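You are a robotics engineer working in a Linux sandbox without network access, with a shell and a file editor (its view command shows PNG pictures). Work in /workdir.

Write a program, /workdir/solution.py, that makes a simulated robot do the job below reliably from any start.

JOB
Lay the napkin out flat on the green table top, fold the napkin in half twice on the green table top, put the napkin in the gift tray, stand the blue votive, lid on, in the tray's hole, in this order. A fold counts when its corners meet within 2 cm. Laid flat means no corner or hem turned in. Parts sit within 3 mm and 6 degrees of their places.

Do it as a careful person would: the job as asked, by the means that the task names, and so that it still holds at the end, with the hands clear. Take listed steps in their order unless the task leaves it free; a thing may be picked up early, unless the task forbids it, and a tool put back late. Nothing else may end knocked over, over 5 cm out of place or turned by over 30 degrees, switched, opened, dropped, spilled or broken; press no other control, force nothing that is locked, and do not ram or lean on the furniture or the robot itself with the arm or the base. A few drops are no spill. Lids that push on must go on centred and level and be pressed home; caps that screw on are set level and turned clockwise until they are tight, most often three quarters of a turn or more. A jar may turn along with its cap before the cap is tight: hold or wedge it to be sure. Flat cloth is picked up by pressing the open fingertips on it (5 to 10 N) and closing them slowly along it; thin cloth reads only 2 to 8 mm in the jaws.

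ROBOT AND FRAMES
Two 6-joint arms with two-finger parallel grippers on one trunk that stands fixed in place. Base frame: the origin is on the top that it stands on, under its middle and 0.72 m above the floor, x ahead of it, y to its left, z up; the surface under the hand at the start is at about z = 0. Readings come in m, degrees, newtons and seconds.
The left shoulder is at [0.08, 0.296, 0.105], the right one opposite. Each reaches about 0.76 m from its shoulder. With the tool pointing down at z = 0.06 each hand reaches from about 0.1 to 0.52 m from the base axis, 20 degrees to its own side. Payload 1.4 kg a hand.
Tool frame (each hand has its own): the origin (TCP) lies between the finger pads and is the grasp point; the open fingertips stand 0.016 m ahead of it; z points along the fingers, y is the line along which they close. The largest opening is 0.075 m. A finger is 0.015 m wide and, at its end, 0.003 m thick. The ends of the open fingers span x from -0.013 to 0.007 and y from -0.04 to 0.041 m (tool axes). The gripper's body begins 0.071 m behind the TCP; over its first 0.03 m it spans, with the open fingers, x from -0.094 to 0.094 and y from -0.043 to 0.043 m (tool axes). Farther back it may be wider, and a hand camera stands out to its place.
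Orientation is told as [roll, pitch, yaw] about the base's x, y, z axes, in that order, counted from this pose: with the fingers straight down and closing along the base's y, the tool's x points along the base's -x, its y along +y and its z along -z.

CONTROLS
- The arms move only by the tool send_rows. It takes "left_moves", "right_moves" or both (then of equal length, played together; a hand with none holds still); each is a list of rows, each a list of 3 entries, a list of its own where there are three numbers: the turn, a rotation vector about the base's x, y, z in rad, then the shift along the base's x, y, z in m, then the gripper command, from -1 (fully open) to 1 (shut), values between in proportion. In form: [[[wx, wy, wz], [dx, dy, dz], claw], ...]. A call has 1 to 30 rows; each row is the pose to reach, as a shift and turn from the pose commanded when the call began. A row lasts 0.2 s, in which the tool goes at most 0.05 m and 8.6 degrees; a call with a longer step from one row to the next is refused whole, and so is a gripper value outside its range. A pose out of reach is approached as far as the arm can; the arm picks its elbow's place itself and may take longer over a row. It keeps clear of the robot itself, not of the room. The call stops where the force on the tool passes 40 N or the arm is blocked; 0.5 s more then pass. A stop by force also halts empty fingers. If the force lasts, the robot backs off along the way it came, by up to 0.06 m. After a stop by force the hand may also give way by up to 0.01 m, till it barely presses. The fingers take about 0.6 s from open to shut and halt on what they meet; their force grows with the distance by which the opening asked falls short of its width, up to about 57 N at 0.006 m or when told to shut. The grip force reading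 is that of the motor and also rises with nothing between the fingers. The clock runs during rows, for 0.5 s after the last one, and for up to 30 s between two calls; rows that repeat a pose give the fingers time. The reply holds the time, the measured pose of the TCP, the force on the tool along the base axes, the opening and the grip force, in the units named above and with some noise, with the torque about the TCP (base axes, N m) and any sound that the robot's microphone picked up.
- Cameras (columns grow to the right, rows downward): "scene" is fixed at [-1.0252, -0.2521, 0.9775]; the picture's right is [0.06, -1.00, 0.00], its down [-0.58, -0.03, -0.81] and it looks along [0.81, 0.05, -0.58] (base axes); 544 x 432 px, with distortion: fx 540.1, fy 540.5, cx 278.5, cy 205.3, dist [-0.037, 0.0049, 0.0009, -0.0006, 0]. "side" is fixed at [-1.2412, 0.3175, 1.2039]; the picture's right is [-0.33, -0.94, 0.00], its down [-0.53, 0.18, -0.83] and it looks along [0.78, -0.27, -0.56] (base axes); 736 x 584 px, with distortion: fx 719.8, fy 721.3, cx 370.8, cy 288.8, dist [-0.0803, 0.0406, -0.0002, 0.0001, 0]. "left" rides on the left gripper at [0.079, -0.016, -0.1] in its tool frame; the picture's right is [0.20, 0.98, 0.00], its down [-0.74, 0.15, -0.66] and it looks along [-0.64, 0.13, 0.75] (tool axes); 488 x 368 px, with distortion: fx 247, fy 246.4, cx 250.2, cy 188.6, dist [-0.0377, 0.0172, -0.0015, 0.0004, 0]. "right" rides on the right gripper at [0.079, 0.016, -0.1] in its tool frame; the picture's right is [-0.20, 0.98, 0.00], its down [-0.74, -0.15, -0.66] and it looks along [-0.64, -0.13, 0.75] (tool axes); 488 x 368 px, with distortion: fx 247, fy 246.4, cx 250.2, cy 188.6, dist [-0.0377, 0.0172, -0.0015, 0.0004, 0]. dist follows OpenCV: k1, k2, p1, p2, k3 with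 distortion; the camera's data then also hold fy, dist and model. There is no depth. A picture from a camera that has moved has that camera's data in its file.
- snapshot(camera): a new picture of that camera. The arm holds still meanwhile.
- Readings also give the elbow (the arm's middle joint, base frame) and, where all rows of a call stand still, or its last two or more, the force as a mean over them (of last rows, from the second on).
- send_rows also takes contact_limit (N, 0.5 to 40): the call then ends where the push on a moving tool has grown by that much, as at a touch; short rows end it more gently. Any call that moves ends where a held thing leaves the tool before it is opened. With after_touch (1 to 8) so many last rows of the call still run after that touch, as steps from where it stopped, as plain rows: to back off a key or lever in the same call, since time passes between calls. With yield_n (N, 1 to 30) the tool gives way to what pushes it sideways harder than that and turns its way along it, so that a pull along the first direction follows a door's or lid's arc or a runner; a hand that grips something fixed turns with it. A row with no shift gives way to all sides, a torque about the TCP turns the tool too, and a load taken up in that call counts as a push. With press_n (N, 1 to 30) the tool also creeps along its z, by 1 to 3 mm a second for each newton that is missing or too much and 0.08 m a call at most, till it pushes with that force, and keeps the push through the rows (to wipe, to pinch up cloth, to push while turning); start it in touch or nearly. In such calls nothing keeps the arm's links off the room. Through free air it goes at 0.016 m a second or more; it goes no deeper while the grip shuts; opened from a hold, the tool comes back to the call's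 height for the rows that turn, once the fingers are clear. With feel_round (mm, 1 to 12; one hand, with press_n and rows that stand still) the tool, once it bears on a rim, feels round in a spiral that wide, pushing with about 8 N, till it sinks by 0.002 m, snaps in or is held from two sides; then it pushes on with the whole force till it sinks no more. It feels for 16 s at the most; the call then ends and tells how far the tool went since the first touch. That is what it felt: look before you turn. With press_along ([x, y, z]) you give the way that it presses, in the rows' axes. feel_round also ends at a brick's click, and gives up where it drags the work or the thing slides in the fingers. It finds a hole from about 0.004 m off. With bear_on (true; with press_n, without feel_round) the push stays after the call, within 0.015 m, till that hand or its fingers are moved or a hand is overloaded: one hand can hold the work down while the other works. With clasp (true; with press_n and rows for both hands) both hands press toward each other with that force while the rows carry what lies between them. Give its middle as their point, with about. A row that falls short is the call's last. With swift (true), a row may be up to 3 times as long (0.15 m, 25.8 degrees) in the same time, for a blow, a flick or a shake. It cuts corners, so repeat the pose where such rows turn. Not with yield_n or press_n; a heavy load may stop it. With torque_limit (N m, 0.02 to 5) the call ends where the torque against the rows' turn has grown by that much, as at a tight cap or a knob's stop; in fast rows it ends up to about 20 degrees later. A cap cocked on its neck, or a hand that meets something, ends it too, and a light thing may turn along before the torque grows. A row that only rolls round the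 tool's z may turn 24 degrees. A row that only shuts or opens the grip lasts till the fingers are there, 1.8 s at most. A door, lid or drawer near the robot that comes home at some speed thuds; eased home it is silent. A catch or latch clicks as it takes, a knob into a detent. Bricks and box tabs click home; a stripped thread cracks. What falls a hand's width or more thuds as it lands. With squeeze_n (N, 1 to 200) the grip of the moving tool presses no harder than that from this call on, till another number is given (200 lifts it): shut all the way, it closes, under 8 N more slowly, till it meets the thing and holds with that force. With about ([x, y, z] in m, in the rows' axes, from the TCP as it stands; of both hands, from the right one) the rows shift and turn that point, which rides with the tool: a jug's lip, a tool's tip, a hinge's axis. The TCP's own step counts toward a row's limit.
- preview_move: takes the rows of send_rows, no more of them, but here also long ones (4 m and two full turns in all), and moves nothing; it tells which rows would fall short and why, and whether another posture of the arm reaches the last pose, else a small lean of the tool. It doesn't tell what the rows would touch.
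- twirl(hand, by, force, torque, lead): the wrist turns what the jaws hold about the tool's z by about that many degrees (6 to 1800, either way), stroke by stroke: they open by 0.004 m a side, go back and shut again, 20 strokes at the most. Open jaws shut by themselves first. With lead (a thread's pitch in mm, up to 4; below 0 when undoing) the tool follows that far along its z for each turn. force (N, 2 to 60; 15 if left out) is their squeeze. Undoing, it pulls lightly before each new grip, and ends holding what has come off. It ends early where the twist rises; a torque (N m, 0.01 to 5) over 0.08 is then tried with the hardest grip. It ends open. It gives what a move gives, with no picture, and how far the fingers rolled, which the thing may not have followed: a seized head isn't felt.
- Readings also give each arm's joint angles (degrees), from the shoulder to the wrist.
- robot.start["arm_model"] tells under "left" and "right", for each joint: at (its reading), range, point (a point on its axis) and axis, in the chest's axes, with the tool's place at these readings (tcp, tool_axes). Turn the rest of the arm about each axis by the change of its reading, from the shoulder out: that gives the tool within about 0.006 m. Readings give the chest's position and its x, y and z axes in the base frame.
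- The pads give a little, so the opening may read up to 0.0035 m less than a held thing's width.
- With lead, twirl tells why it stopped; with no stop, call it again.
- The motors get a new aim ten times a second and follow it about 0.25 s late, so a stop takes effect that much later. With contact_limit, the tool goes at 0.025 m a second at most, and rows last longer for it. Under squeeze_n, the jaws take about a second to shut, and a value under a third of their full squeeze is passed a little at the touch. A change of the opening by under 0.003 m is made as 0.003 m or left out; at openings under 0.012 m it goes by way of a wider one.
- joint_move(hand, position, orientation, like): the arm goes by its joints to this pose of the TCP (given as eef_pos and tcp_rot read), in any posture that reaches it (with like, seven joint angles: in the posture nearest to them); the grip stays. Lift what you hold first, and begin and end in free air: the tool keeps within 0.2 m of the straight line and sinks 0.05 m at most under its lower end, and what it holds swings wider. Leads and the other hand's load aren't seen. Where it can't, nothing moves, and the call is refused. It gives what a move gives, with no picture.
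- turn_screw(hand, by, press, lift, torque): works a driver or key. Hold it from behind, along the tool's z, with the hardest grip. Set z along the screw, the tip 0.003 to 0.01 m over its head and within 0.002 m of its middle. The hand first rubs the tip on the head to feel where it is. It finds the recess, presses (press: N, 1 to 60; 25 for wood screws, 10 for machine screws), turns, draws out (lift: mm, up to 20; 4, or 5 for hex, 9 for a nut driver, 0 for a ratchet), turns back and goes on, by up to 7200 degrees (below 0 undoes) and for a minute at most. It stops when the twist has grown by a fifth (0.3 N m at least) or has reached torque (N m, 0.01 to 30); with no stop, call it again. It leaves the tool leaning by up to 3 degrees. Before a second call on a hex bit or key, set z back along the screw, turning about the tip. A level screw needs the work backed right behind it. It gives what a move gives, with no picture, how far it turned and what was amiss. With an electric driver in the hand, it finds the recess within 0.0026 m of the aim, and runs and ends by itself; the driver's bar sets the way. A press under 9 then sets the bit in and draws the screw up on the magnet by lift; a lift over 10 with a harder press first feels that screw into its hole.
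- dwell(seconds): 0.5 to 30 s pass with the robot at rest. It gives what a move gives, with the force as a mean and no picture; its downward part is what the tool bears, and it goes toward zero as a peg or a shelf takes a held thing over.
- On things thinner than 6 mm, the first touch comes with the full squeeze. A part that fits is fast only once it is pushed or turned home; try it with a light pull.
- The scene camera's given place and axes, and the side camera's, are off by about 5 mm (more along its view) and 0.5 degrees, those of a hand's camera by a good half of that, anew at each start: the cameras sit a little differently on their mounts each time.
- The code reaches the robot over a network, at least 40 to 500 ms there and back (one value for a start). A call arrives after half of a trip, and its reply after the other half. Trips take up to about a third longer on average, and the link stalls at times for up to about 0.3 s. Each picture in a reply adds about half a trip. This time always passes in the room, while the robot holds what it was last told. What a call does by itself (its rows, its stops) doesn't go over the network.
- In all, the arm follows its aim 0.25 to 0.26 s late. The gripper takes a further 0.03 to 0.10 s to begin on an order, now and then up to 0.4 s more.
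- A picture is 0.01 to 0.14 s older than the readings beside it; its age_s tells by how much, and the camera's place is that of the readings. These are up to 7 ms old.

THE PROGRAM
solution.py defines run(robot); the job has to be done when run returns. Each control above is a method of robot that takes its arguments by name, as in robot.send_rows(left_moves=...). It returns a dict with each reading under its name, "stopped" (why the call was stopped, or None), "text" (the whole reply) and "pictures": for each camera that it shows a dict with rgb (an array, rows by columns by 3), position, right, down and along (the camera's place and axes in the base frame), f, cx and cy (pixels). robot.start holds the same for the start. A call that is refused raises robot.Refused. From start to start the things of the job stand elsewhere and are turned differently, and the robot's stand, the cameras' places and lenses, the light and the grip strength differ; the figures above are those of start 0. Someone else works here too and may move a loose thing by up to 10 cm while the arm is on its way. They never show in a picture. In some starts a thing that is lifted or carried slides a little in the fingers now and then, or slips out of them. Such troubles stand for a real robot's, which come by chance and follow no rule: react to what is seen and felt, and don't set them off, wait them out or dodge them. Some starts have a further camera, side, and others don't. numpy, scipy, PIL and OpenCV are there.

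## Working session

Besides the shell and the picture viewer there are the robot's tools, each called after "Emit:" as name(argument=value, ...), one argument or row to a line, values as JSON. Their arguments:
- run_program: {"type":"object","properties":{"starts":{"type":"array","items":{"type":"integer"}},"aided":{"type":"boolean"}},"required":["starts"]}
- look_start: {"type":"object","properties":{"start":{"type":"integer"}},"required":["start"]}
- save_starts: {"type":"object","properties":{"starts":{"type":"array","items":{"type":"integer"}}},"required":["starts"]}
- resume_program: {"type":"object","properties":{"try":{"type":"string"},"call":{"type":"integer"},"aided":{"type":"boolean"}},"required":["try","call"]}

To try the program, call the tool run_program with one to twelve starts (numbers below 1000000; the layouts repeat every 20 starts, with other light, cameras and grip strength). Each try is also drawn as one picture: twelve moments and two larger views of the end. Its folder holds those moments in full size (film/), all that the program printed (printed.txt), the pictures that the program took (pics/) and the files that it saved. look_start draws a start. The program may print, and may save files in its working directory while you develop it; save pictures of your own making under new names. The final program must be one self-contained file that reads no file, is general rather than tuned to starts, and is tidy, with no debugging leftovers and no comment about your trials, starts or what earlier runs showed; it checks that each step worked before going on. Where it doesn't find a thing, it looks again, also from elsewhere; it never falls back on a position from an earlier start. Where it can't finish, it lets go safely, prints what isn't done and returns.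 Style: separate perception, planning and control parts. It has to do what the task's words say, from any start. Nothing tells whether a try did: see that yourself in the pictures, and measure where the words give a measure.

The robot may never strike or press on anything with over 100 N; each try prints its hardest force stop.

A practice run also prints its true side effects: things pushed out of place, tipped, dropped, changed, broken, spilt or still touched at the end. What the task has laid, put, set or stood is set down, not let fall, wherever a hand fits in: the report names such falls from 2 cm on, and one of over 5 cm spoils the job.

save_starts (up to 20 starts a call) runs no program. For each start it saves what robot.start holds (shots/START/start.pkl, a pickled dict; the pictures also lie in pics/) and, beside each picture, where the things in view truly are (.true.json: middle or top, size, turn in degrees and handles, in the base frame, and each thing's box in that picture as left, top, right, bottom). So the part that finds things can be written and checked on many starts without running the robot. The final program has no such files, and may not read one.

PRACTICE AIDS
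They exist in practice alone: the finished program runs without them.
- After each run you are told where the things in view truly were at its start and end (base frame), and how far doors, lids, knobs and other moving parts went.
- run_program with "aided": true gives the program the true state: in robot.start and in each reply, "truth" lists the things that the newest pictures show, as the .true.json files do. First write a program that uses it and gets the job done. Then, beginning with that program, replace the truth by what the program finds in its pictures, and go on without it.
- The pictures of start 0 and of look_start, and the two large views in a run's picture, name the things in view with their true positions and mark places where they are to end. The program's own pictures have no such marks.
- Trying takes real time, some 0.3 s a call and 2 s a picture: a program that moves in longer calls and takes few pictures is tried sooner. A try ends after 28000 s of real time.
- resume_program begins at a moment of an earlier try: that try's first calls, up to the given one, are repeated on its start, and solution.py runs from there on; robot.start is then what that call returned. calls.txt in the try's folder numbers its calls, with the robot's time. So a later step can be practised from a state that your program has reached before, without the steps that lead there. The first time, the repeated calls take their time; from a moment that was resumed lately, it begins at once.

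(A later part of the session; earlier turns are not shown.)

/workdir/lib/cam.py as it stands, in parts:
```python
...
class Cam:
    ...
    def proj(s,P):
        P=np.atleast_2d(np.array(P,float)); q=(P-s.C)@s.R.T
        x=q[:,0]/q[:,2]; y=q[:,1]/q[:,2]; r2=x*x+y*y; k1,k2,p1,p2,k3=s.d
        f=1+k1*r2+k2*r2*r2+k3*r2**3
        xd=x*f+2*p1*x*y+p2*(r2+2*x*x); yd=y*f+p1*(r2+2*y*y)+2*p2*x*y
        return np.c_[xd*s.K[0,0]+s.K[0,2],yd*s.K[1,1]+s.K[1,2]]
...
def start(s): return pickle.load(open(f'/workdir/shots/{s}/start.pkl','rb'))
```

View /workdir/runs/003_start0/film.png

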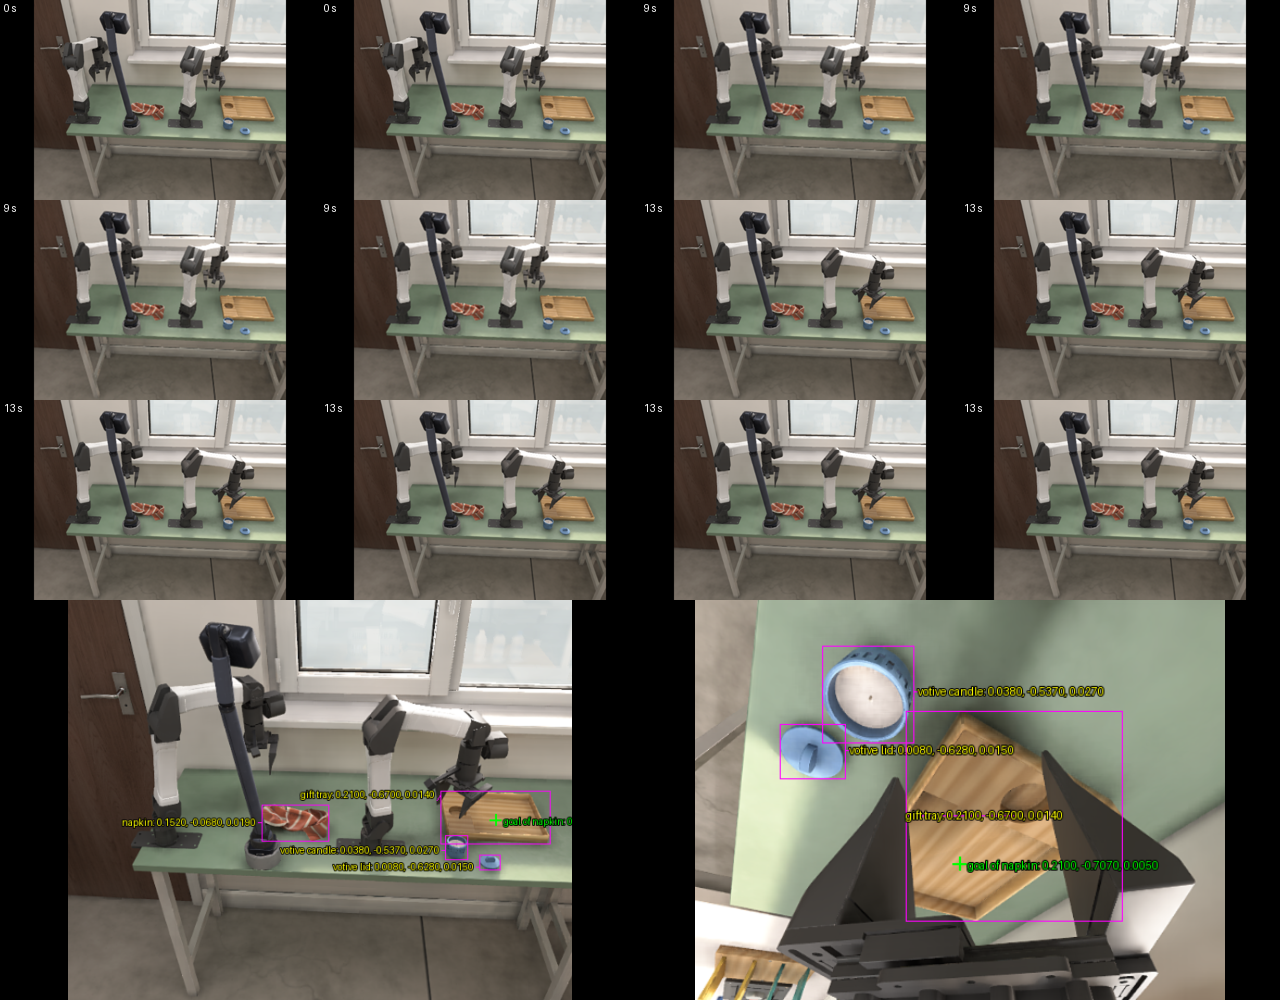

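```bash
cd /workdir
cat > lib/rob.py <<'EOF'
import numpy as np, pickle
from scipy.spatial.transform import Rotation as Rot
DOWN=np.diag([-1.,1,-1])
def rpy(r,p,y): return Rot.from_euler('xyz',[r,p,y],degrees=True).as_matrix()@DOWN
def rv(v): return Rot.from_rotvec(v).as_matrix()
def log(R): return Rot.from_matrix(R).as_rotvec()
J=[0,1,3,4,5,6]
class Kin:
    def __init__(s,m,chest):
        s.at=np.radians(np.array(m['at'])[J]); s.rng=np.radians(np.array(m['range'])[J])
        s.pt=np.array(m['point'])[J]+chest; ax=np.array(m['axis'])[J]; s.ax=ax/np.linalg.norm(ax,axis=1,keepdims=True)
        s.p0=np.array(m['tcp'])+chest; u,_,vt=np.linalg.svd(np.array(m['tool_axes']).T); s.R0=u@vt
    def chain(s,q):
        R=np.eye(3);t=np.zeros(3);P=[];A=[]
        Rs=Rot.from_rotvec(s.ax*(q-s.at)[:,None]).as_matrix()
        for i in range(6):
            P.append(R@s.pt[i]+t);A.append(R@s.ax[i])
            t=t+R@(s.pt[i]-Rs[i]@s.pt[i]);R=R@Rs[i]
        return R@s.p0+t,R@s.R0,np.array(P),np.array(A)
    def fk(s,q): return s.chain(q)[:2]
    def ik(s,p,R,q0=None,it=60):
        q=(s.at if q0 is None else q0).copy()
        for _ in range(it):
            pp,RR,P,A=s.chain(q);e=np.r_[p-pp,0.2*log(R@RR.T)]
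            if np.linalg.norm(e)<1e-5:break
            Jm=np.r_[np.cross(A,pp-P).T,0.2*A.T]
            d=Jm.T@np.linalg.solve(Jm@Jm.T+1e-4*np.eye(6),e)
            q=np.clip(q+d*min(1,0.4/np.abs(d).max()),s.rng[:,0],s.rng[:,1])
        return q,np.linalg.norm(e)
class Rob:
    def __init__(s,robot,model=None):
        s.r=robot;s.last=robot.start
        m=robot.start.get('arm_model') or pickle.load(open('/workdir/shots/0/start.pkl','rb'))['arm_model']
        s.kin={h:Kin(m[h],np.array([0,0,.105])) for h in('left','right')}
        s.cmd={h:s.pose(h) for h in s.kin};s.claw={h:1-2*s.last[h+'_opening']/.075 for h in s.kin};s.shots=[]
        s.claw={h:float(np.clip(c,-1,1)) if c<0.7 else 1. for h,c in s.claw.items()}
    def pose(s,h): return np.array(s.last[h+'_eef_pos']),rpy(*s.last[h+'_tcp_rot'])
    def q(s,h): return np.radians(np.array(s.last[h+'_joint angles'])[J])
    def play(s,paths,**kw):
        n=len(next(iter(paths.values())))
        for a in range(0,n,30):
            arg={}
            for h,P in paths.items():
                p0,R0=s.cmd[h]
                arg[h+'_moves']=[[log(R@R0.T).tolist(),(p-p0).tolist(),float(c)] for p,R,c in P[a:a+30]]
            s.last=s.r.send_rows(**arg,**kw)
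            for h,P in paths.items():
                p,R,c=P[a:a+30][-1];s.cmd[h]=(np.array(p),R);s.claw[h]=c
            if s.last['stopped']:
                print('STOP',s.last['stopped'])
                for h in paths:s.cmd[h]=s.pose(h)
                break
        return s.last
    def line(s,a,b,n):
        w=log(b[1]@a[1].T)
        return [(a[0]+(b[0]-a[0])*k/n,rv(w*k/n)@a[1],a[2]+(b[2]-a[2])*k/n) for k in range(1,n+1)]
    def go(s,step=0.035,hold=0,nmin=1,kw={},**goals):
        """goals: hand=[(p,R[,claw]),...]"""
        cur={h:(*s.cmd[h],s.claw[h]) for h in goals};paths={h:[] for h in goals}
        goals={h:(g if isinstance(g,list) else [g]) for h,g in goals.items()}
        for i in range(len(next(iter(goals.values())))):
            nx={};n=nmin
            for h,g in goals.items():
                g=g[i];nx[h]=(cur[h][0] if g[0] is None else np.array(g[0],float),cur[h][1] if g[1] is None else g[1],g[2] if len(g)>2 else cur[h][2])
                n=max(n,int(np.ceil(np.linalg.norm(nx[h][0]-cur[h][0])/step)),int(np.ceil(np.linalg.norm(log(nx[h][1]@cur[h][1].T))/0.14)))
            for h in goals:paths[h]+=s.line(cur[h],nx[h],n)
            cur=nx
        for h in goals:paths[h]+=[cur[h]]*hold
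        return s.play(paths,**kw)
    def snap(s,c,tag=''):
        r=s.r.snapshot(camera=c);p=r['pictures'][c]
        s.shots.append(dict(cam=c,tag=tag,pic=p,truth=r.get('truth'),state={k:v for k,v in s.last.items() if k not in('pictures','text','arm_model','truth')},cmd=dict(s.cmd)))
        pickle.dump(s.shots,open('shots.pkl','wb'));return p
    def say(s,h,tag=''):
        L=s.last;print(tag,h,'t',L['clock'],'cmd',np.round(s.cmd[h][0],4),'pos',L[h+'_eef_pos'],L[h+'_tcp_rot'],'F',L[h+'_force'],'open',L[h+'_opening'],L[h+'_gripper_force'],'q',L[h+'_joint angles'])
    def napkin(s):
        for t in s.last.get('truth',[]):
            if t['name']=='napkin':return t
EOF
python3 - <<'EOF'
import sys; sys.path.insert(0,'/workdir/lib')
from rob import *; from cam import start
np.set_printoptions(precision=4,suppress=True,linewidth=150)
m=start(0)['arm_model']
for h in m:
    k=Kin(m[h],np.array([0,0,.105]))
    p,R,P,A=k.chain(np.radians([0,0,90,90,90,0.]));print(h,p,'\n',R,'\n',np.c_[P,A])
k=Kin(m['left'],np.array([0,0,.105]))
print(k.fk(np.radians([54.4, 10.4,  84.2, 85.1, 89.7, 54.1]))[0],[0.2007, 0.0411, 0.1644])
k=Kin(m['right'],np.array([0,0,.105]))
print(k.fk(np.radians([-74.0, -4.0, 107.2, 76.9, 90.2, -28.3]))[0],[0.0984, -0.5124, 0.1306])
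EOF
```

```text
left [0.2809 0.3001 0.1887] 
 [[-1.     -0.     -0.    ]
 [-0.      1.     -0.0001]
 [ 0.     -0.0001 -1.    ]] 
 [[ 0.06    0.3     0.0641  0.      0.     -1.    ]
 [ 0.08    0.3     0.105  -0.      1.      0.    ]
 [ 0.08    0.3     0.369  -0.      1.      0.    ]
 [ 0.325   0.3     0.429  -0.      1.     -0.    ]
 [ 0.3645  0.3     0.355   1.      0.     -0.    ]
 [ 0.325   0.3     0.3197  0.0001  0.      1.    ]]
right [ 0.281  -0.3     0.1887] 
 [[-1.      0.     -0.0001]
 [ 0.      1.      0.0001]
 [ 0.0001  0.0001 -1.    ]] 
 [[ 0.06   -0.3     0.0641  0.      0.      1.    ]
 [ 0.08   -0.3     0.105   0.      1.      0.    ]
 [ 0.08   -0.3     0.369   0.      1.      0.    ]
 [ 0.325  -0.3     0.429   0.      1.     -0.    ]
 [ 0.3645 -0.3     0.355  -1.      0.      0.0001]
 [ 0.3249 -0.3     0.3197 -0.0001  0.0001 -1.    ]]
[0.2003 0.0413 0.1646] [0.2007, 0.0411, 0.1644]
[ 0.0986 -0.5122  0.1307] [0.0984, -0.5124, 0.1306]
```

```bash
cd /workdir; cat > lib/draw.py <<'EOF'
import numpy as np, cv2
from cam import Cam
def seg(a,b,n=30): return np.linspace(a,b,n)
def circ(c,r,n=40): t=np.linspace(0,2*np.pi,n); return np.c_[c[0]+r*np.cos(t),c[1]+r*np.sin(t),np.full(n,c[2])]
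def rect(x0,x1,y0,y1,z): P=np.array([[x0,y0,z],[x1,y0,z],[x1,y1,z],[x0,y1,z],[x0,y0,z]]); return np.vstack([seg(P[i],P[i+1]) for i in range(4)])
def overlay(cam,curves,sc=1,col=(0,255,255),im=None):
    if im is None: im=cv2.resize(cam.rgb,None,fx=sc,fy=sc,interpolation=cv2.INTER_CUBIC)
    for P in curves:
        P=np.atleast_2d(P);q=(P-cam.C)@cam.R.T; ok=(q[:,2]>0.02)&(np.hypot(q[:,0],q[:,1])<1.6*q[:,2])
        uv=(cam.proj(P)+.5)*sc-.5
        if len(P)==1 and ok[0]: cv2.circle(im,tuple((uv[0]*16).astype(int)),3*16,col,1,cv2.LINE_AA,4)
        for i in range(len(P)-1):
            if ok[i] and ok[i+1]: cv2.line(im,tuple((uv[i]*16).astype(int)),tuple((uv[i+1]*16).astype(int)),col,1,cv2.LINE_AA,4)
    return im
def sheet(ims,path,cols=3,labels=None):
    h=max(i.shape[0] for i in ims);w=max(i.shape[1] for i in ims);rows=-(-len(ims)//cols)
    W=np.zeros((rows*h,cols*w,3),np.uint8)
    for k,i in enumerate(ims):
        i=np.ascontiguousarray(i if i.ndim==3 else np.dstack([i]*3)).copy()
        cv2.putText(i,str(k if labels is None else labels[k]),(4,14),0,.5,(255,255,0),1,cv2.LINE_AA)
        W[k//cols*h:k//cols*h+i.shape[0],k%cols*w:k%cols*w+i.shape[1]]=i
    cv2.imwrite(path,W[:,:,::-1])
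EOF
cat > solution.py <<'EOF'
import sys; sys.path.insert(0,'/workdir/lib')
from rob import *
def run(robot):
    r=Rob(robot)
    P=[((.2,-.55,.16),(0,0,-40)),((.2,-.62,.16),(0,0,-90)),((.2,-.62,.16),(0,0,0)),((.25,-.66,.16),(0,0,-130)),((.15,-.66,.16),(0,0,20)),
       ((.2,-.62,.14),(0,20,0)),((.2,-.66,.10),(0,0,-45)),((.2,-.55,.07),(0,0,-45)),((.1,-.6,.16),(0,0,-80)),((.03,-.55,.12),(0,0,-90)),((.01,-.63,.08),(0,0,-90)),((.01,-.62,.06),(20,0,-90)),((.2,-.55,.16),(0,0,-40))]
    for p,o in P:
        r.go(right=(p,rpy(*o)));r.say('right');r.snap('right')
    for p,o in [((.2,.05,.16),(0,0,-50)),((.2,0,.16),(0,0,-90)),((.17,-.05,.16),(0,0,-90)),((.2,-.03,.16),(15,0,-90)),((.2,-.07,.12),(0,0,0))]:
        r.go(left=(p,rpy(*o)));r.say('left');r.snap('left')
    r.snap('scene');r.snap('side')
EOF
```

```text
(no output)
```

Emit:
run_program(
  starts=[0],
  aided=true,
)

```text
start 0: the program ran to its end; ended at 49 s after 38 calls; force stops 0; side effects: none; picture: runs/004_start0/film.png
truly, at the start (base frame, m): napkin middle [0.152, -0.068, 0.019], its own corners [[0.138, 0.032, 0.001], [0.22, -0.03, 0.001], [0.109, -0.098, 0.022], [0.199, -0.034, 0.025]], 21% lying open; gift tray top [0.21, -0.707, 0.005], turned 90.0 degrees; votive candle middle [0.038, -0.537, 0.027], turned 33.0 degrees; votive lid middle [0.008, -0.628, 0.015], turned 96.0 degrees; gift tray middle [0.21, -0.67, 0.014], turned -90.0 degrees; door lever middle [0.472, 0.561, 0.301], turned to -0.0 degrees (shut 0.0, open 40.0)
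truly, at the end (base frame, m): napkin middle [0.152, -0.068, 0.019], its own corners [[0.138, 0.032, 0.001], [0.22, -0.03, 0.001], [0.109, -0.098, 0.022], [0.199, -0.034, 0.025]], 21% lying open; gift tray top [0.21, -0.707, 0.005], turned 90.0 degrees; votive candle middle [0.038, -0.537, 0.027], turned 34.0 degrees; votive lid middle [0.008, -0.628, 0.015], turned 96.0 degrees; gift tray middle [0.21, -0.67, 0.014], turned -90.0 degrees
truly, parts that move: door lever turns from 0 (shut) to 40 (open) degrees: -0 at the start, -0 to -0 on the way, -0 at the end
5.0]
 right t 11.1 cmd [ 0.25 -0.66  0.16] pos [0.2145, -0.6057, 0.1576] [-0.1, -0.4, -24.0] F [-0.8, 2.1, -0.7] open 0.075 0.0 q [-59.0, 24.5, 0.0, 67.1, 88.0, 89.9, -35.0]
 right t 14.8 cmd [ 0.15 -0.66  0.16] pos [0.1654, -0.6057, 0.1564] [0.2, -0.6, 53.3] F [1.0, -0.8, 0.7] open 0.075 0.1 q [-64.3, 7.0, 0.0, 89.9, 83.5, 89.6, -117.5]
 right t 17.1 cmd [ 0.2  -0.62  0.14] pos [0.2068, -0.573, 0.1393] [9.3, 13.0, 38.0] F [-1.6, 0.6, -1.2] open 0.075 0.0 q [-47.3, 16.5, 0.0, 86.5, 87.7, 102.0, -83.1]
 right t 20.1 cmd [ 0.2  -0.66  0.1 ] pos [0.2067, -0.6137, 0.0996] [-2.8, -2.7, -7.8] F [1.6, -3.4, 0.5] open 0.075 0.1 q [-59.4, 18.6, 0.0, 88.4, 69.2, 89.6, -51.6]
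 right t 22.4 cmd [ 0.2  -0.55  0.07] pos [0.2074, -0.5025, 0.0672] [-2.4, -2.9, -7.8] F [2.0, -2.1, 0.3] open 0.075 0.0 q [-47.5, 0.4, 0.0, 117.1, 58.7, 90.0, -39.7]
 right t 24.9 cmd [ 0.1  -0.6   0.16] pos [0.1067, -0.5532, 0.1578] [-2.7, -2.8, -42.9] F [-0.7, -0.4, 1.1] open 0.075 0.1 q [-73.9, 1.6, 0.0, 95.1, 79.5, 90.8, -31.0]
 right t 27.0 cmd [ 0.03 -0.55  0.12] pos [0.0362, -0.5029, 0.1192] [-2.9, -2.6, -53.1] F [0.3, -3.1, 1.0] open 0.075 0.1 q [-88.8, -10.9, 0.0, 115.4, 71.7, 90.8, -35.6]
 right t 29.2 cmd [ 0.01 -0.63  0.08] pos [0.0149, -0.584, 0.0794] [-2.9, -2.6, -53.1] F [0.7, 2.7, -1.5] open 0.075 0.0 q [-93.1, 7.7, 0.0, 106.4, 62.0, 90.6, -40.0]
 right t 31.4 cmd [ 0.01 -0.62  0.06] pos [0.0176, -0.5752, 0.0608] [13.6, -15.2, -55.9] F [-0.1, -0.4, 1.8] open 0.075 0.0 q [-104.1, 9.3, 0.0, 109.0, 62.0, 69.7, -50.1]
 right t 34.3 cmd [ 0.2  -0.55  0.16] pos [0.2063, -0.5018, 0.1593] [-2.6, -2.8, -3.0] F [-2.9, 2.0, -2.3] open 0.075 0.1 q [-47.1, -1.5, 0.0, 97.9, 79.8, 89.9, -44.0]
 left t 37.2 cmd [0.2  0.05 0.16] pos [0.2014, 0.0513, 0.1586] [0.2, -0.2, -49.9] F [-1.2, 2.5, -1.7] open 0.075 0.1 q [59.1, 12.9, 0.0, 82.5, 84.4, 90.2, 9.2]
 left t 39.8 cmd [ 0.2  -0.    0.16] pos [0.2004, 0.0006, 0.159] [0.1, -0.1, -89.9] F [-0.2, 2.7, -1.4] open 0.075 0.1 q [67.8, 23.1, 0.0, 68.9, 87.9, 90.1, -22.0]
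 left t 41.5 cmd [ 0.17 -0.05  0.16] pos [0.2004, 0.0005, 0.159] [0.1, -0.2, -89.8] F [-0.6, 1.9, -0.8] open 0.075 0.0 q [67.8, 23.1, 0.0, 68.8, 87.8, 90.1, -22.0]
 left t 43.4 cmd [ 0.2  -0.03  0.16] pos [0.2297, 0.0207, 0.1581] [14.8, -0.2, -89.9] F [0.6, -0.7, 0.8] open 0.075 0.0 q [68.5, 15.3, 0.0, 81.0, 78.1, 103.7, -22.0]
 left t 47.4 cmd [ 0.2  -0.07  0.12] pos [0.23, -0.0192, 0.1185] [0.1, -0.2, -0.3] F [2.5, -4.7, 1.6] open 0.075 0.2 q [56.3, 25.2, 0.0, 75.1, 79.7, 90.2, 56.0]
```

```bash
cd /workdir; cat > /tmp/v.py <<'EOF'
import sys; sys.path.insert(0,'/workdir/lib')
from draw import *; import pickle
S=pickle.load(open('runs/004_start0/shots.pkl','rb'))
cv=[rect(.105,.315,-.815,-.525,.028),rect(-.045,.442,-1,.36,0),circ((.038,-.537,.054),.027),circ((.008,-.628,.005),.027),circ((.21,-.565,.028),.029)]
ims=[overlay(Cam(s['pic']),cv+[np.array([c]) for c in s['truth'][0].get('own_corners',[])]) for s in S if s['cam'] in('left','right')]
sheet(ims[:12],'view/a.png',4); sheet(ims[13:],'view/b.png',3)
EOF
python3 /tmp/v.py
```

```text
(no output)
```

View /workdir/view/a.png

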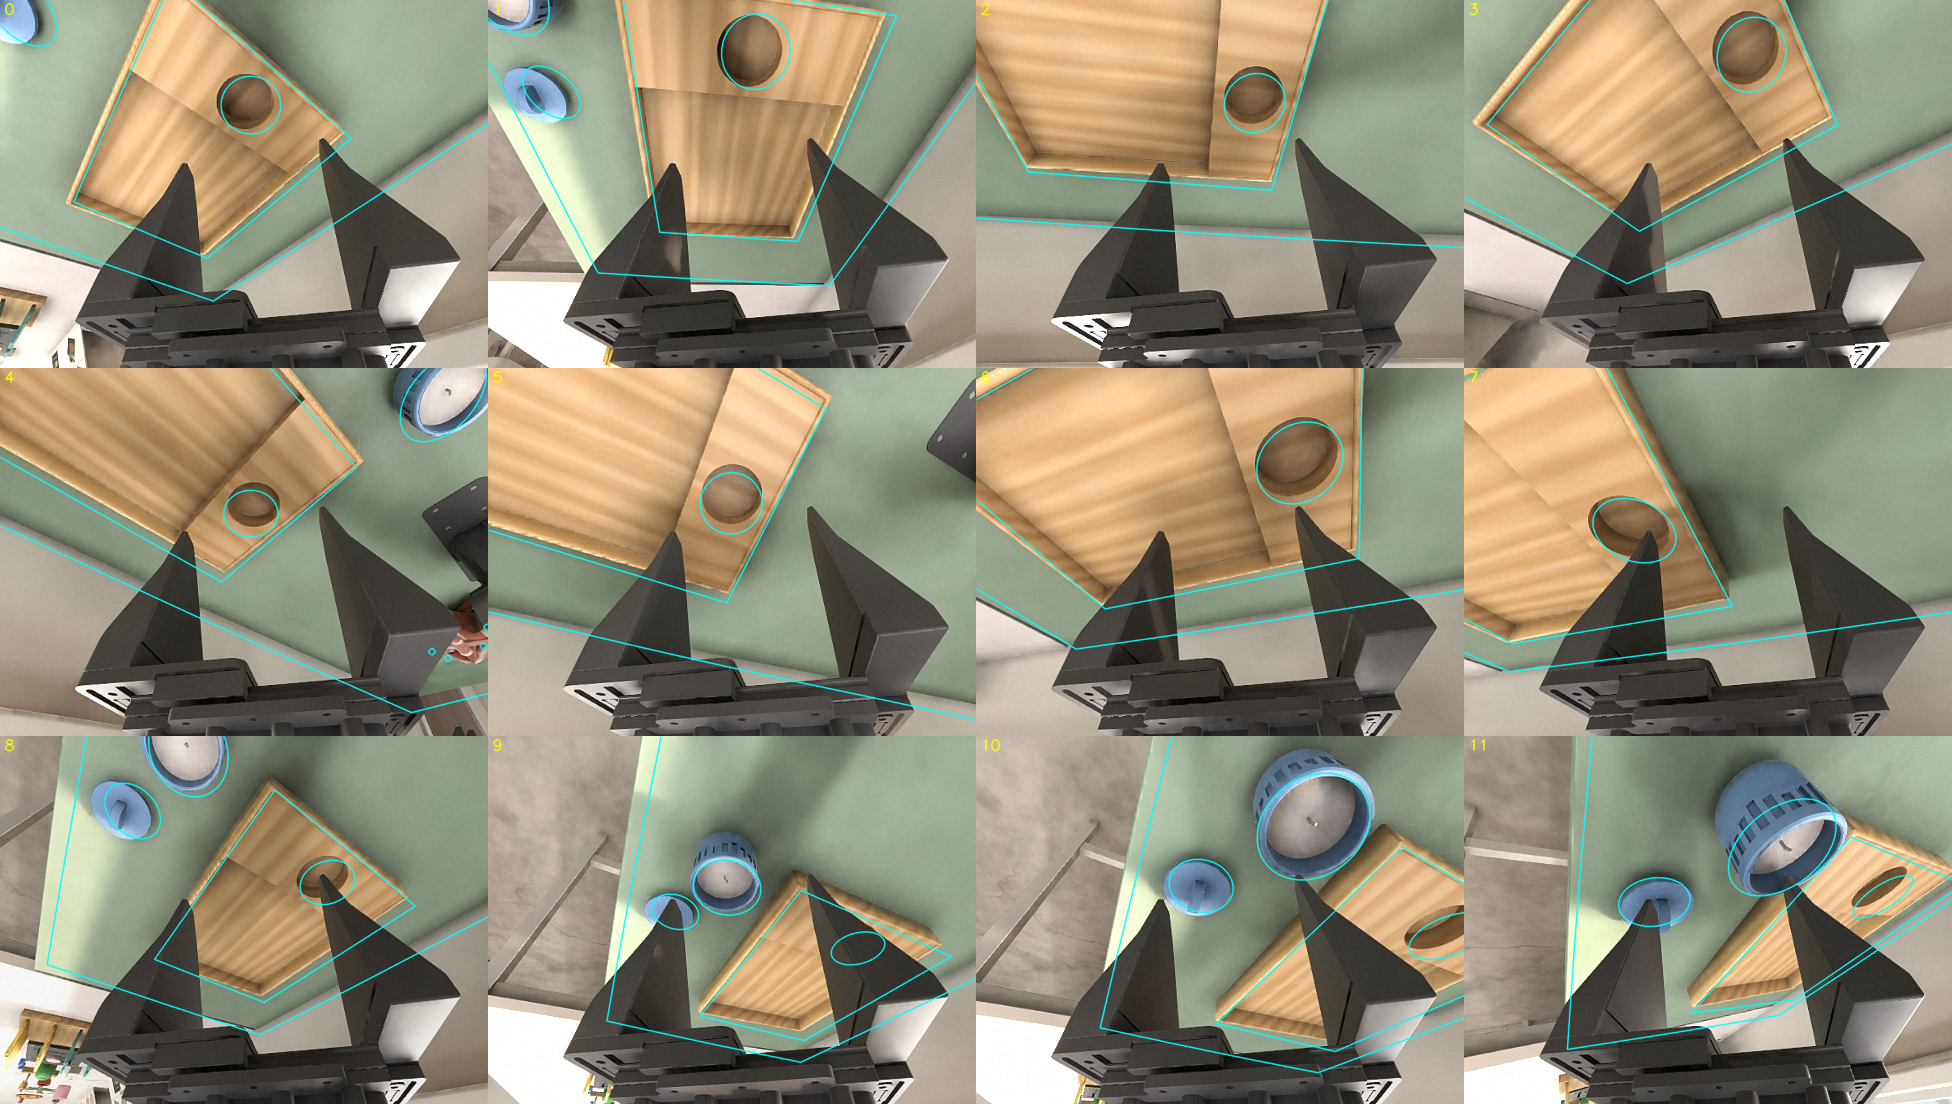

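View /workdir/view/b.png

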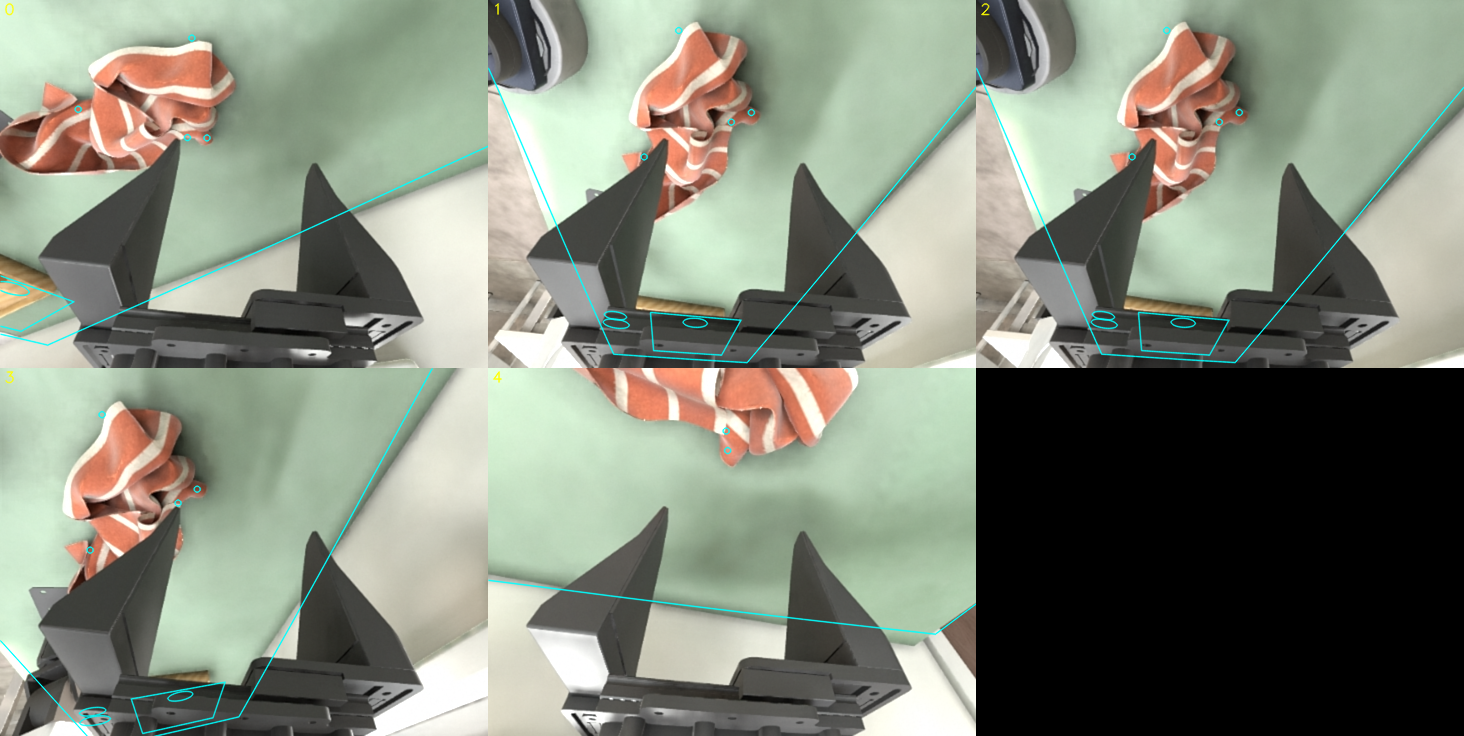

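```bash
cd /workdir; cat > lib/posefit.py <<'EOF'
import numpy as np, cv2, copy
from scipy.optimize import least_squares
from scipy.spatial import ConvexHull
from scipy.ndimage import map_coordinates
from cam import Cam
from rob import rv,log
def green(rgb):
    f=rgb.astype(np.float32); return f[...,1]-(f[...,0]*0.7+f[...,2]*0.3), f.sum(2)/3
def moved(c,x):
    d=copy.copy(c); d.C=c.C+x[:3]; d.R=c.R@rv(x[3:6]).T; return d
def model(c,dy=0,tx=(-.045,.442),tray=(.105,.315,-.815,-.525)):
    """list of (point, tangent, outward(not green) side hint point)"""
    E=[]
    P=np.array([[tx[0],-1,0],[tx[1],-1,0],[tx[1],.36,0],[tx[0],.36,0]])+[0,dy,0]
    for i in range(4):E.append((P[i],P[(i+1)%4],P.mean(0),1,i))
    B=np.array([[x,y+dy,z] for x in tray[:2] for y in tray[2:] for z in(0,.028)])
    G=c.C+(B-c.C)*(c.C[2]/(c.C[2]-B[:,2]))[:,None]
    h=ConvexHull(G[:,:2]).vertices
    for i in range(len(h)):
        a,b=B[h[i]],B[h[(i+1)%len(h)]]
        if np.linalg.norm(a-b)>.1 and min(a[2],b[2])>.01:E.append((a,b,B.mean(0),-1,4))
    return E
def measure(c,E,rng):
    g,l=green(c.rgb); gn=cv2.GaussianBlur(g/(l+10),(0,0),0.7); H,W=g.shape
    out=[]
    for a,b,m,sg,k in E:
        n=int(np.linalg.norm(a-b)/.006);P=np.linspace(a,b,n)[2:-2];t=(b-a)/np.linalg.norm(b-a)
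        q=(P-c.C)@c.R.T;P=P[(q[:,2]>.03)&(np.hypot(q[:,0],q[:,1])<1.4*q[:,2])]
        if not len(P):continue
        u=c.proj(P);T=c.proj(P+t*.001)-u;T/=np.linalg.norm(T,axis=1,keepdims=True);N=np.c_[-T[:,1],T[:,0]]
        w=np.cross([0,0,1],t);w*=np.sign(w@(m-a))*sg
        N*=np.sign(((c.proj(P+w*.001)-u)*N).sum(1))[:,None]   # N points to green
        s=np.arange(-rng,rng+.01,.5)
        for p,uu,nn in zip(P,u,N):
            pts=uu+s[:,None]*nn
            if pts.min()<1 or pts[:,0].max()>W-2 or pts[:,1].max()>H-2:continue
            v=map_coordinates(gn,pts[:,::-1].T,order=1);L=map_coordinates(l,pts[:,::-1].T,order=1)
            if L.min()<75 or v[-3:].mean()<.08 or v[:3].mean()>.04:continue
            d=np.gradient(v);i=np.argmax(d)
            if i<5 or i>len(s)-6:continue
            lo,hi=v[i-5],v[i+5];j=np.interp((lo+hi)/2,np.maximum.accumulate(v[i-5:i+6]),s[i-5:i+6])
            out.append((*p,*(uu+j*nn),*nn,k))
    return np.array(out).reshape(-1,8)
def resid(c,M): return ((c.proj(M[:,:3])-M[:,3:5])*M[:,5:7]).sum(1)
def fit(c,dy=0,**kw):
    x=np.zeros(6)
    for rng in(25,14,8,5,5):
        M=measure(moved(c,x),model(moved(c,x),dy,**kw),rng)
        if len(M)<10:return x,M,9
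        r=least_squares(lambda x:np.r_[resid(moved(c,x),M),x[:3]/.02,x[3:]/.1],x,loss='cauchy',f_scale=rng/10);x=r.x
    return x,M,np.median(np.abs(resid(moved(c,x),M)))
EOF
cat > /tmp/v.py <<'EOF'
import sys; sys.path.insert(0,'/workdir/lib')
from draw import *; from posefit import *; from rob import *; from cam import start; import pickle
np.set_printoptions(precision=1,suppress=True,linewidth=170)
S=pickle.load(open('runs/004_start0/shots.pkl','rb'))
K=Kin(start(0)['arm_model']['right'],np.array([0,0,.105]))
cv=[rect(.105,.315,-.815,-.525,.028),rect(-.045,.442,-1,.36,0),circ((.038,-.537,.054),.027),circ((.008,-.628,.005),.027),circ((.21,-.565,.028),.029)]
ims=[]
for s in S[:13]:
    c=Cam(s['pic']);x,M,e=fit(c);q=np.radians(np.array(s['state']['right_joint angles'])[J])
    p,R,P,A=K.chain(q);Jm=np.r_[np.cross(A,c.C-P).T,A.T]
    tcp=rv(x[3:])@(p-c.C)+c.C+x[:3]-p
    print(len(M),round(e,2),'cam',x[:3]*1e3,np.degrees(x[3:]),'tcp',tcp*1e3,'dq',np.degrees(np.linalg.solve(Jm,x)),np.degrees(q))
    ims.append(overlay(moved(c,x),cv))
sheet(ims[:12],'view/a.png',4)
EOF
python3 /tmp/v.py
```

```text
155 0.13 cam [-0.5 -1.9  0.7] [ 0.9 -1.8  0.2] tcp [ 3.  -0.2  1.4] dq [-0.6  0.2 -0.7  0.3 -2.  -0.8] [-58.1  12.9  82.1  84.9  90.2 -18.2]
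152 0.44 cam [ -3.6 -15.7   1.4] [ 1.6 -2.1  0.8] tcp [  1.2 -12.8  -0.3] dq [-1.7  3.7 -5.   1.8 -2.6 -2.5] [-65.6  22.7  69.4  87.7  89.9   6.4]
165 0.13 cam [-0.9 -8.6 -2.2] [ 1.9 -2.   0.3] tcp [ 2.5 -5.   1. ] dq [-1.4  1.8 -2.9  1.6 -2.7 -1.7] [-57.2  14.5  80.8  85.1  89.8 -75. ]
163 0.17 cam [-0.5 -4.3 -2.9] [ 0.9 -2.2  0.1] tcp [ 3.4 -2.5 -1. ] dq [-0.8  0.6 -0.9 -0.  -2.4 -0.9] [-59.   24.5  67.1  88.   89.9 -35. ]
215 0.17 cam [ 1.5 -5.5 -2.4] [ 1.5 -2.   0.1] tcp [ 4.9 -2.8  1.3] dq [-0.8  1.6 -2.5  1.4 -2.5 -0.9] [ -64.3    7.    89.9   83.5   89.6 -117.5]
150 0.11 cam [ 0.9 -8.1 -5.7] [ 2.3 -2.1  0. ] tcp [ 5.  -3.4 -2.7] dq [-1.1  1.5 -2.2  0.6 -2.8 -1.8] [-47.3  16.5  86.5  87.7 102.  -83.1]
122 0.14 cam [-0.2 -6.4 -2.7] [ 1.5 -2.1  0.8] tcp [ 3.7 -2.8 -0.4] dq [-0.9  1.1 -1.6  0.8 -2.7 -1.5] [-59.4  18.6  88.4  69.2  89.6 -51.6]
93 0.11 cam [ 0.1 -5.   0.4] [ 1.5 -2.   0.5] tcp [ 3.6 -1.8  2.4] dq [-1.2  0.4 -1.2  0.6 -2.6 -1.5] [-47.5   0.4 117.1  58.7  90.  -39.7]
156 0.12 cam [  0.6 -10.3  -4.7] [ 0.5 -2.6  0.3] tcp [ 5.3 -9.3 -3. ] dq [-1.   1.9 -1.6 -0.6 -2.8 -1.1] [-73.9   1.6  95.1  79.5  90.8 -31. ]
109 0.15 cam [ 0.3 -9.7 -4.5] [-0.  -3.   0.3] tcp [ 5.7 -9.5 -2.6] dq [-0.8  2.  -1.3 -0.8 -3.  -0.9] [-88.8 -10.9 115.4  71.7  90.8 -35.6]
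57 0.1 cam [ -0.7 -16.3  -5.9] [ 0.8 -3.4  0.2] tcp [  5.1 -14.8  -4.9] dq [-0.7  4.1 -3.9  0.7 -3.4 -0.7] [-93.1   7.7 106.4  62.   90.6 -40. ]
106 0.12 cam [ -1.  -13.6  -9.9] [-0.6 -3.5 -0.1] tcp [  3.5 -14.5  -5. ] dq [-0.6  3.5 -2.4 -0.5 -3.5 -0.6] [-104.1    9.3  109.    62.    69.7  -50.1]
140 0.1 cam [  4.4 -18.6 -10.6] [ 1.5 -2.7  0.5] tcp [  9.  -15.4  -7.2] dq [-2.7  2.9 -1.6 -2.1 -3.2 -2.9] [-47.1  -1.5  97.9  79.8  89.9 -44. ]
```

```bash
cd /workdir; cat > /tmp/v2.py <<'EOF'
import sys; sys.path.insert(0,'/workdir/lib')
from draw import *; from posefit import *; from rob import *; from cam import start; import pickle
np.set_printoptions(precision=2,suppress=True,linewidth=170)
S=pickle.load(open('runs/004_start0/shots.pkl','rb'))
K=Kin(start(0)['arm_model']['right'],np.array([0,0,.105]))
D=[]
for s in S[:13]:
    c=Cam(s['pic']);x,M,e=fit(c);q=np.radians(np.array(s['state']['right_joint angles'])[J])
    M=M[np.abs(resid(moved(c,x),M))<1]
    p,R,P,A=K.chain(q)
    m=[(0.5*(P[1]+P[2]),1.2,2),(0.5*(P[2]+P[3]),0.9,3),(P[4],.4,4),(P[5],.4,5),(P[5]+R[:,2]*.07,.7,6)]
    tau=np.array([sum(A[i]@np.cross(c_-P[i],[0,0,-9.81*w]) for c_,w,l in m if l>i) for i in range(6)])
    D.append((c,M,q,p,R,P,A,tau))
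def pose(d,th,k):
    c,M,q,p,R,P,A,tau=d
    dq=th[:6]+th[6:12]*tau+th[22+6*k:28+6*k]
    x=np.r_[np.cross(A,c.C-P).T,A.T]@dq+np.r_[R@th[12:15],R@th[15:18]]
    return x
def res(th,sig):
    r=[]
    for k,d in enumerate(D):
        M=d[1].copy()
        M[M[:,7]==3,0]+=th[18];M[M[:,7]==1,0]+=th[19];M[M[:,7]==0,1]+=th[20]
        t=M[:,7]==4;M[t,2]+=th[21]
        r.append(resid(moved(d[0],pose(d,th,k)),M)/1.)
    return np.r_[np.concatenate(r),th/sig]
for per in (1e-5,np.radians(.3)):
    sig=np.r_[[.05]*6,[.005]*6,[.002]*3,[.004]*3,.005,.005,.005,.003,[per]*6*len(D)]
    r=least_squares(res,np.zeros(len(sig)),args=(sig,),loss='soft_l1',x_scale=sig);th=r.x
    print('rms',np.sqrt(np.mean(r.fun**2)),'off',np.degrees(th[:6]),'flex',np.degrees(th[6:12]),'cam',th[12:15]*1e3,np.degrees(th[15:18]),'geo',th[18:22]*1e3)
for k,d in enumerate(D):
    x=pose(d,th,k);c=d[0];p=d[3]
    print(np.degrees(th[22+6*k:28+6*k]),'tau',d[7][1:4],'tcp',(rv(x[3:])@(p-c.C)+c.C+x[:3]-p)*1e3,np.degrees(x[3:]))
EOF
python3 /tmp/v2.py
```

```text
rms 0.6031457447587781 off [-0.57  0.74 -0.14 -0.62 -2.   -0.82] flex [-0.    0.06 -0.01  0.33 -0.12 -0.  ] cam [ 1.11 -1.29 -6.89] [-0.02 -0.54  0.03] geo [-6.57  0.9  -4.9   0.99]
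rms 0.22192802968009756 off [-1.56  0.43 -0.27 -0.33 -3.05 -1.74] flex [ 0.   -0.02  0.01  0.07 -0.03 -0.  ] cam [ 0.57 -1.08  0.19] [ 0.02 -0.36  0.02] geo [-4.93  3.24 -5.41 -0.59]
[-0.05 -0.11  0.01 -0.08  0.16 -0.08] tau [6.66 4.93 0.16] tcp [-0.21 -3.63 -0.46] [ 0.89 -2.95  0.2 ]
[ 0.01  0.2  -0.1  -0.13  0.14 -0.02] tau [7.88 4.89 0.16] tcp [-1.24 -4.15 -0.8 ] [ 0.54 -2.88  0.2 ]
[-0.18 -0.11 -0.02  0.13 -0.03  0.04] tau [6.86 4.91 0.14] tcp [ 0.21 -3.27 -1.63] [ 1.52 -3.1  -0.08]
[ 0.24 -0.03  0.05 -0.06  0.04  0.12] tau [8.1  4.89 0.17] tcp [ 0.68 -3.26 -1.49] [ 1.07 -3.08  0.31]
[ 0.03 -0.03  0.01  0.22 -0.08  0.06] tau [5.88 4.93 0.14] tcp [ 2.49 -1.63 -1.82] [ 1.56 -3.1   0.1 ]
[ 0.12 -0.18 -0.13 -0.26  0.1  -0.09] tau [ 6.82  4.62 -0.21] tcp [ 2.54 -2.65 -3.37] [ 1.99 -3.02 -0.29]
[ 0.3  -0.08  0.08  0.13 -0.06  0.17] tau [7.58 5.1  0.28] tcp [ 1.27 -2.27 -1.54] [ 1.3  -3.03  0.51]
[ 0.05 -0.11 -0.18 -0.07 -0.01  0.03] tau [5.02 4.97 0.28] tcp [ 3.31 -3.05 -0.2 ] [ 1.48 -2.92  0.4 ]
[-0.26  0.04 -0.07  0.1  -0.04 -0.15] tau [5.29 5.07 0.28] tcp [-0.57 -3.21 -1.06] [ 0.42 -3.12  0.27]
[-0.31  0.09  0.    0.14 -0.11 -0.17] tau [3.64 5.11 0.28] tcp [ 0.47 -2.47 -1.49] [-0.17 -3.22  0.25]
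[ 0.16  0.34  0.19 -0.07 -0.17  0.14] tau [6.07 5.03 0.29] tcp [ 0.35 -2.43 -3.92] [-0.25 -3.3   0.41]
[-0.07  0.57  0.27  0.04 -0.07 -0.01] tau [6.07 4.82 0.14] tcp [-1.19 -2.78 -2.8 ] [-1.05 -3.24 -0.12]
[-0.07 -0.23 -0.05 -0.09  0.11 -0.06] tau [4.86 5.07 0.28] tcp [ 2.24 -2.97 -0.29] [ 1.44 -2.83  0.35]
```

```bash
cd /workdir
cat > /tmp/v.py <<'EOF'
import sys; sys.path.insert(0,'/workdir/lib')
from draw import *; from rob import *; from cam import start
ims=[]
for s,n in((17,'side'),(11,'side'),(16,'scene'),(8,'side'),(3,'side'),(16,'side')):
    d=start(s);K=Kin(d['arm_model']['right'],np.array([0,0,.105]));p,R,P,A=K.chain(K.at);c=Cam(d['pictures'][n])
    out=np.cross(A[3],A[5]);out*=np.sign(out@(P[4]-P[3]))
    sp=[(P[3],.04),(P[4]+out*.02,.042),(P[5],.04),(p+R@[-.044,0,-.09],.05),(p+R@[.079,0.016,-.1],.02),(p+R@[-.02,.05,-.06],.025),(p+R@[-.02,-.05,-.06],.025),(p+R@[-.075,.045,-.07],.02),(p+R@[-.075,-.045,-.07],.02),(p+R@[0,.039,.016],.003),(p+R@[0,-.039,.016],.003)]
    t=np.linspace(0,6.3,40)
    cv=[cc+r*(np.outer(np.cos(t),c.R[0])+np.outer(np.sin(t),c.R[1])) for cc,r in sp]
    cv+=[seg([.39,.07,z],[.39,-1,z]) for z in(.228,.195)]+[seg([.455,.3,z],[.455,-1,z]) for z in (0,.228)]
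    im=overlay(Cam({**d['pictures'][n],'rgb':(255*(c.rgb/255.)**.6).astype(np.uint8)}),cv,3);u=(c.proj(P[5])[0]*3).astype(int)
    ims.append(im[max(u[1]-220,0):u[1]+300,max(u[0]-280,0):u[0]+260])
sheet(ims,'view/a.png',3)
EOF
python3 /tmp/v.py
```

```text
(no output)
```

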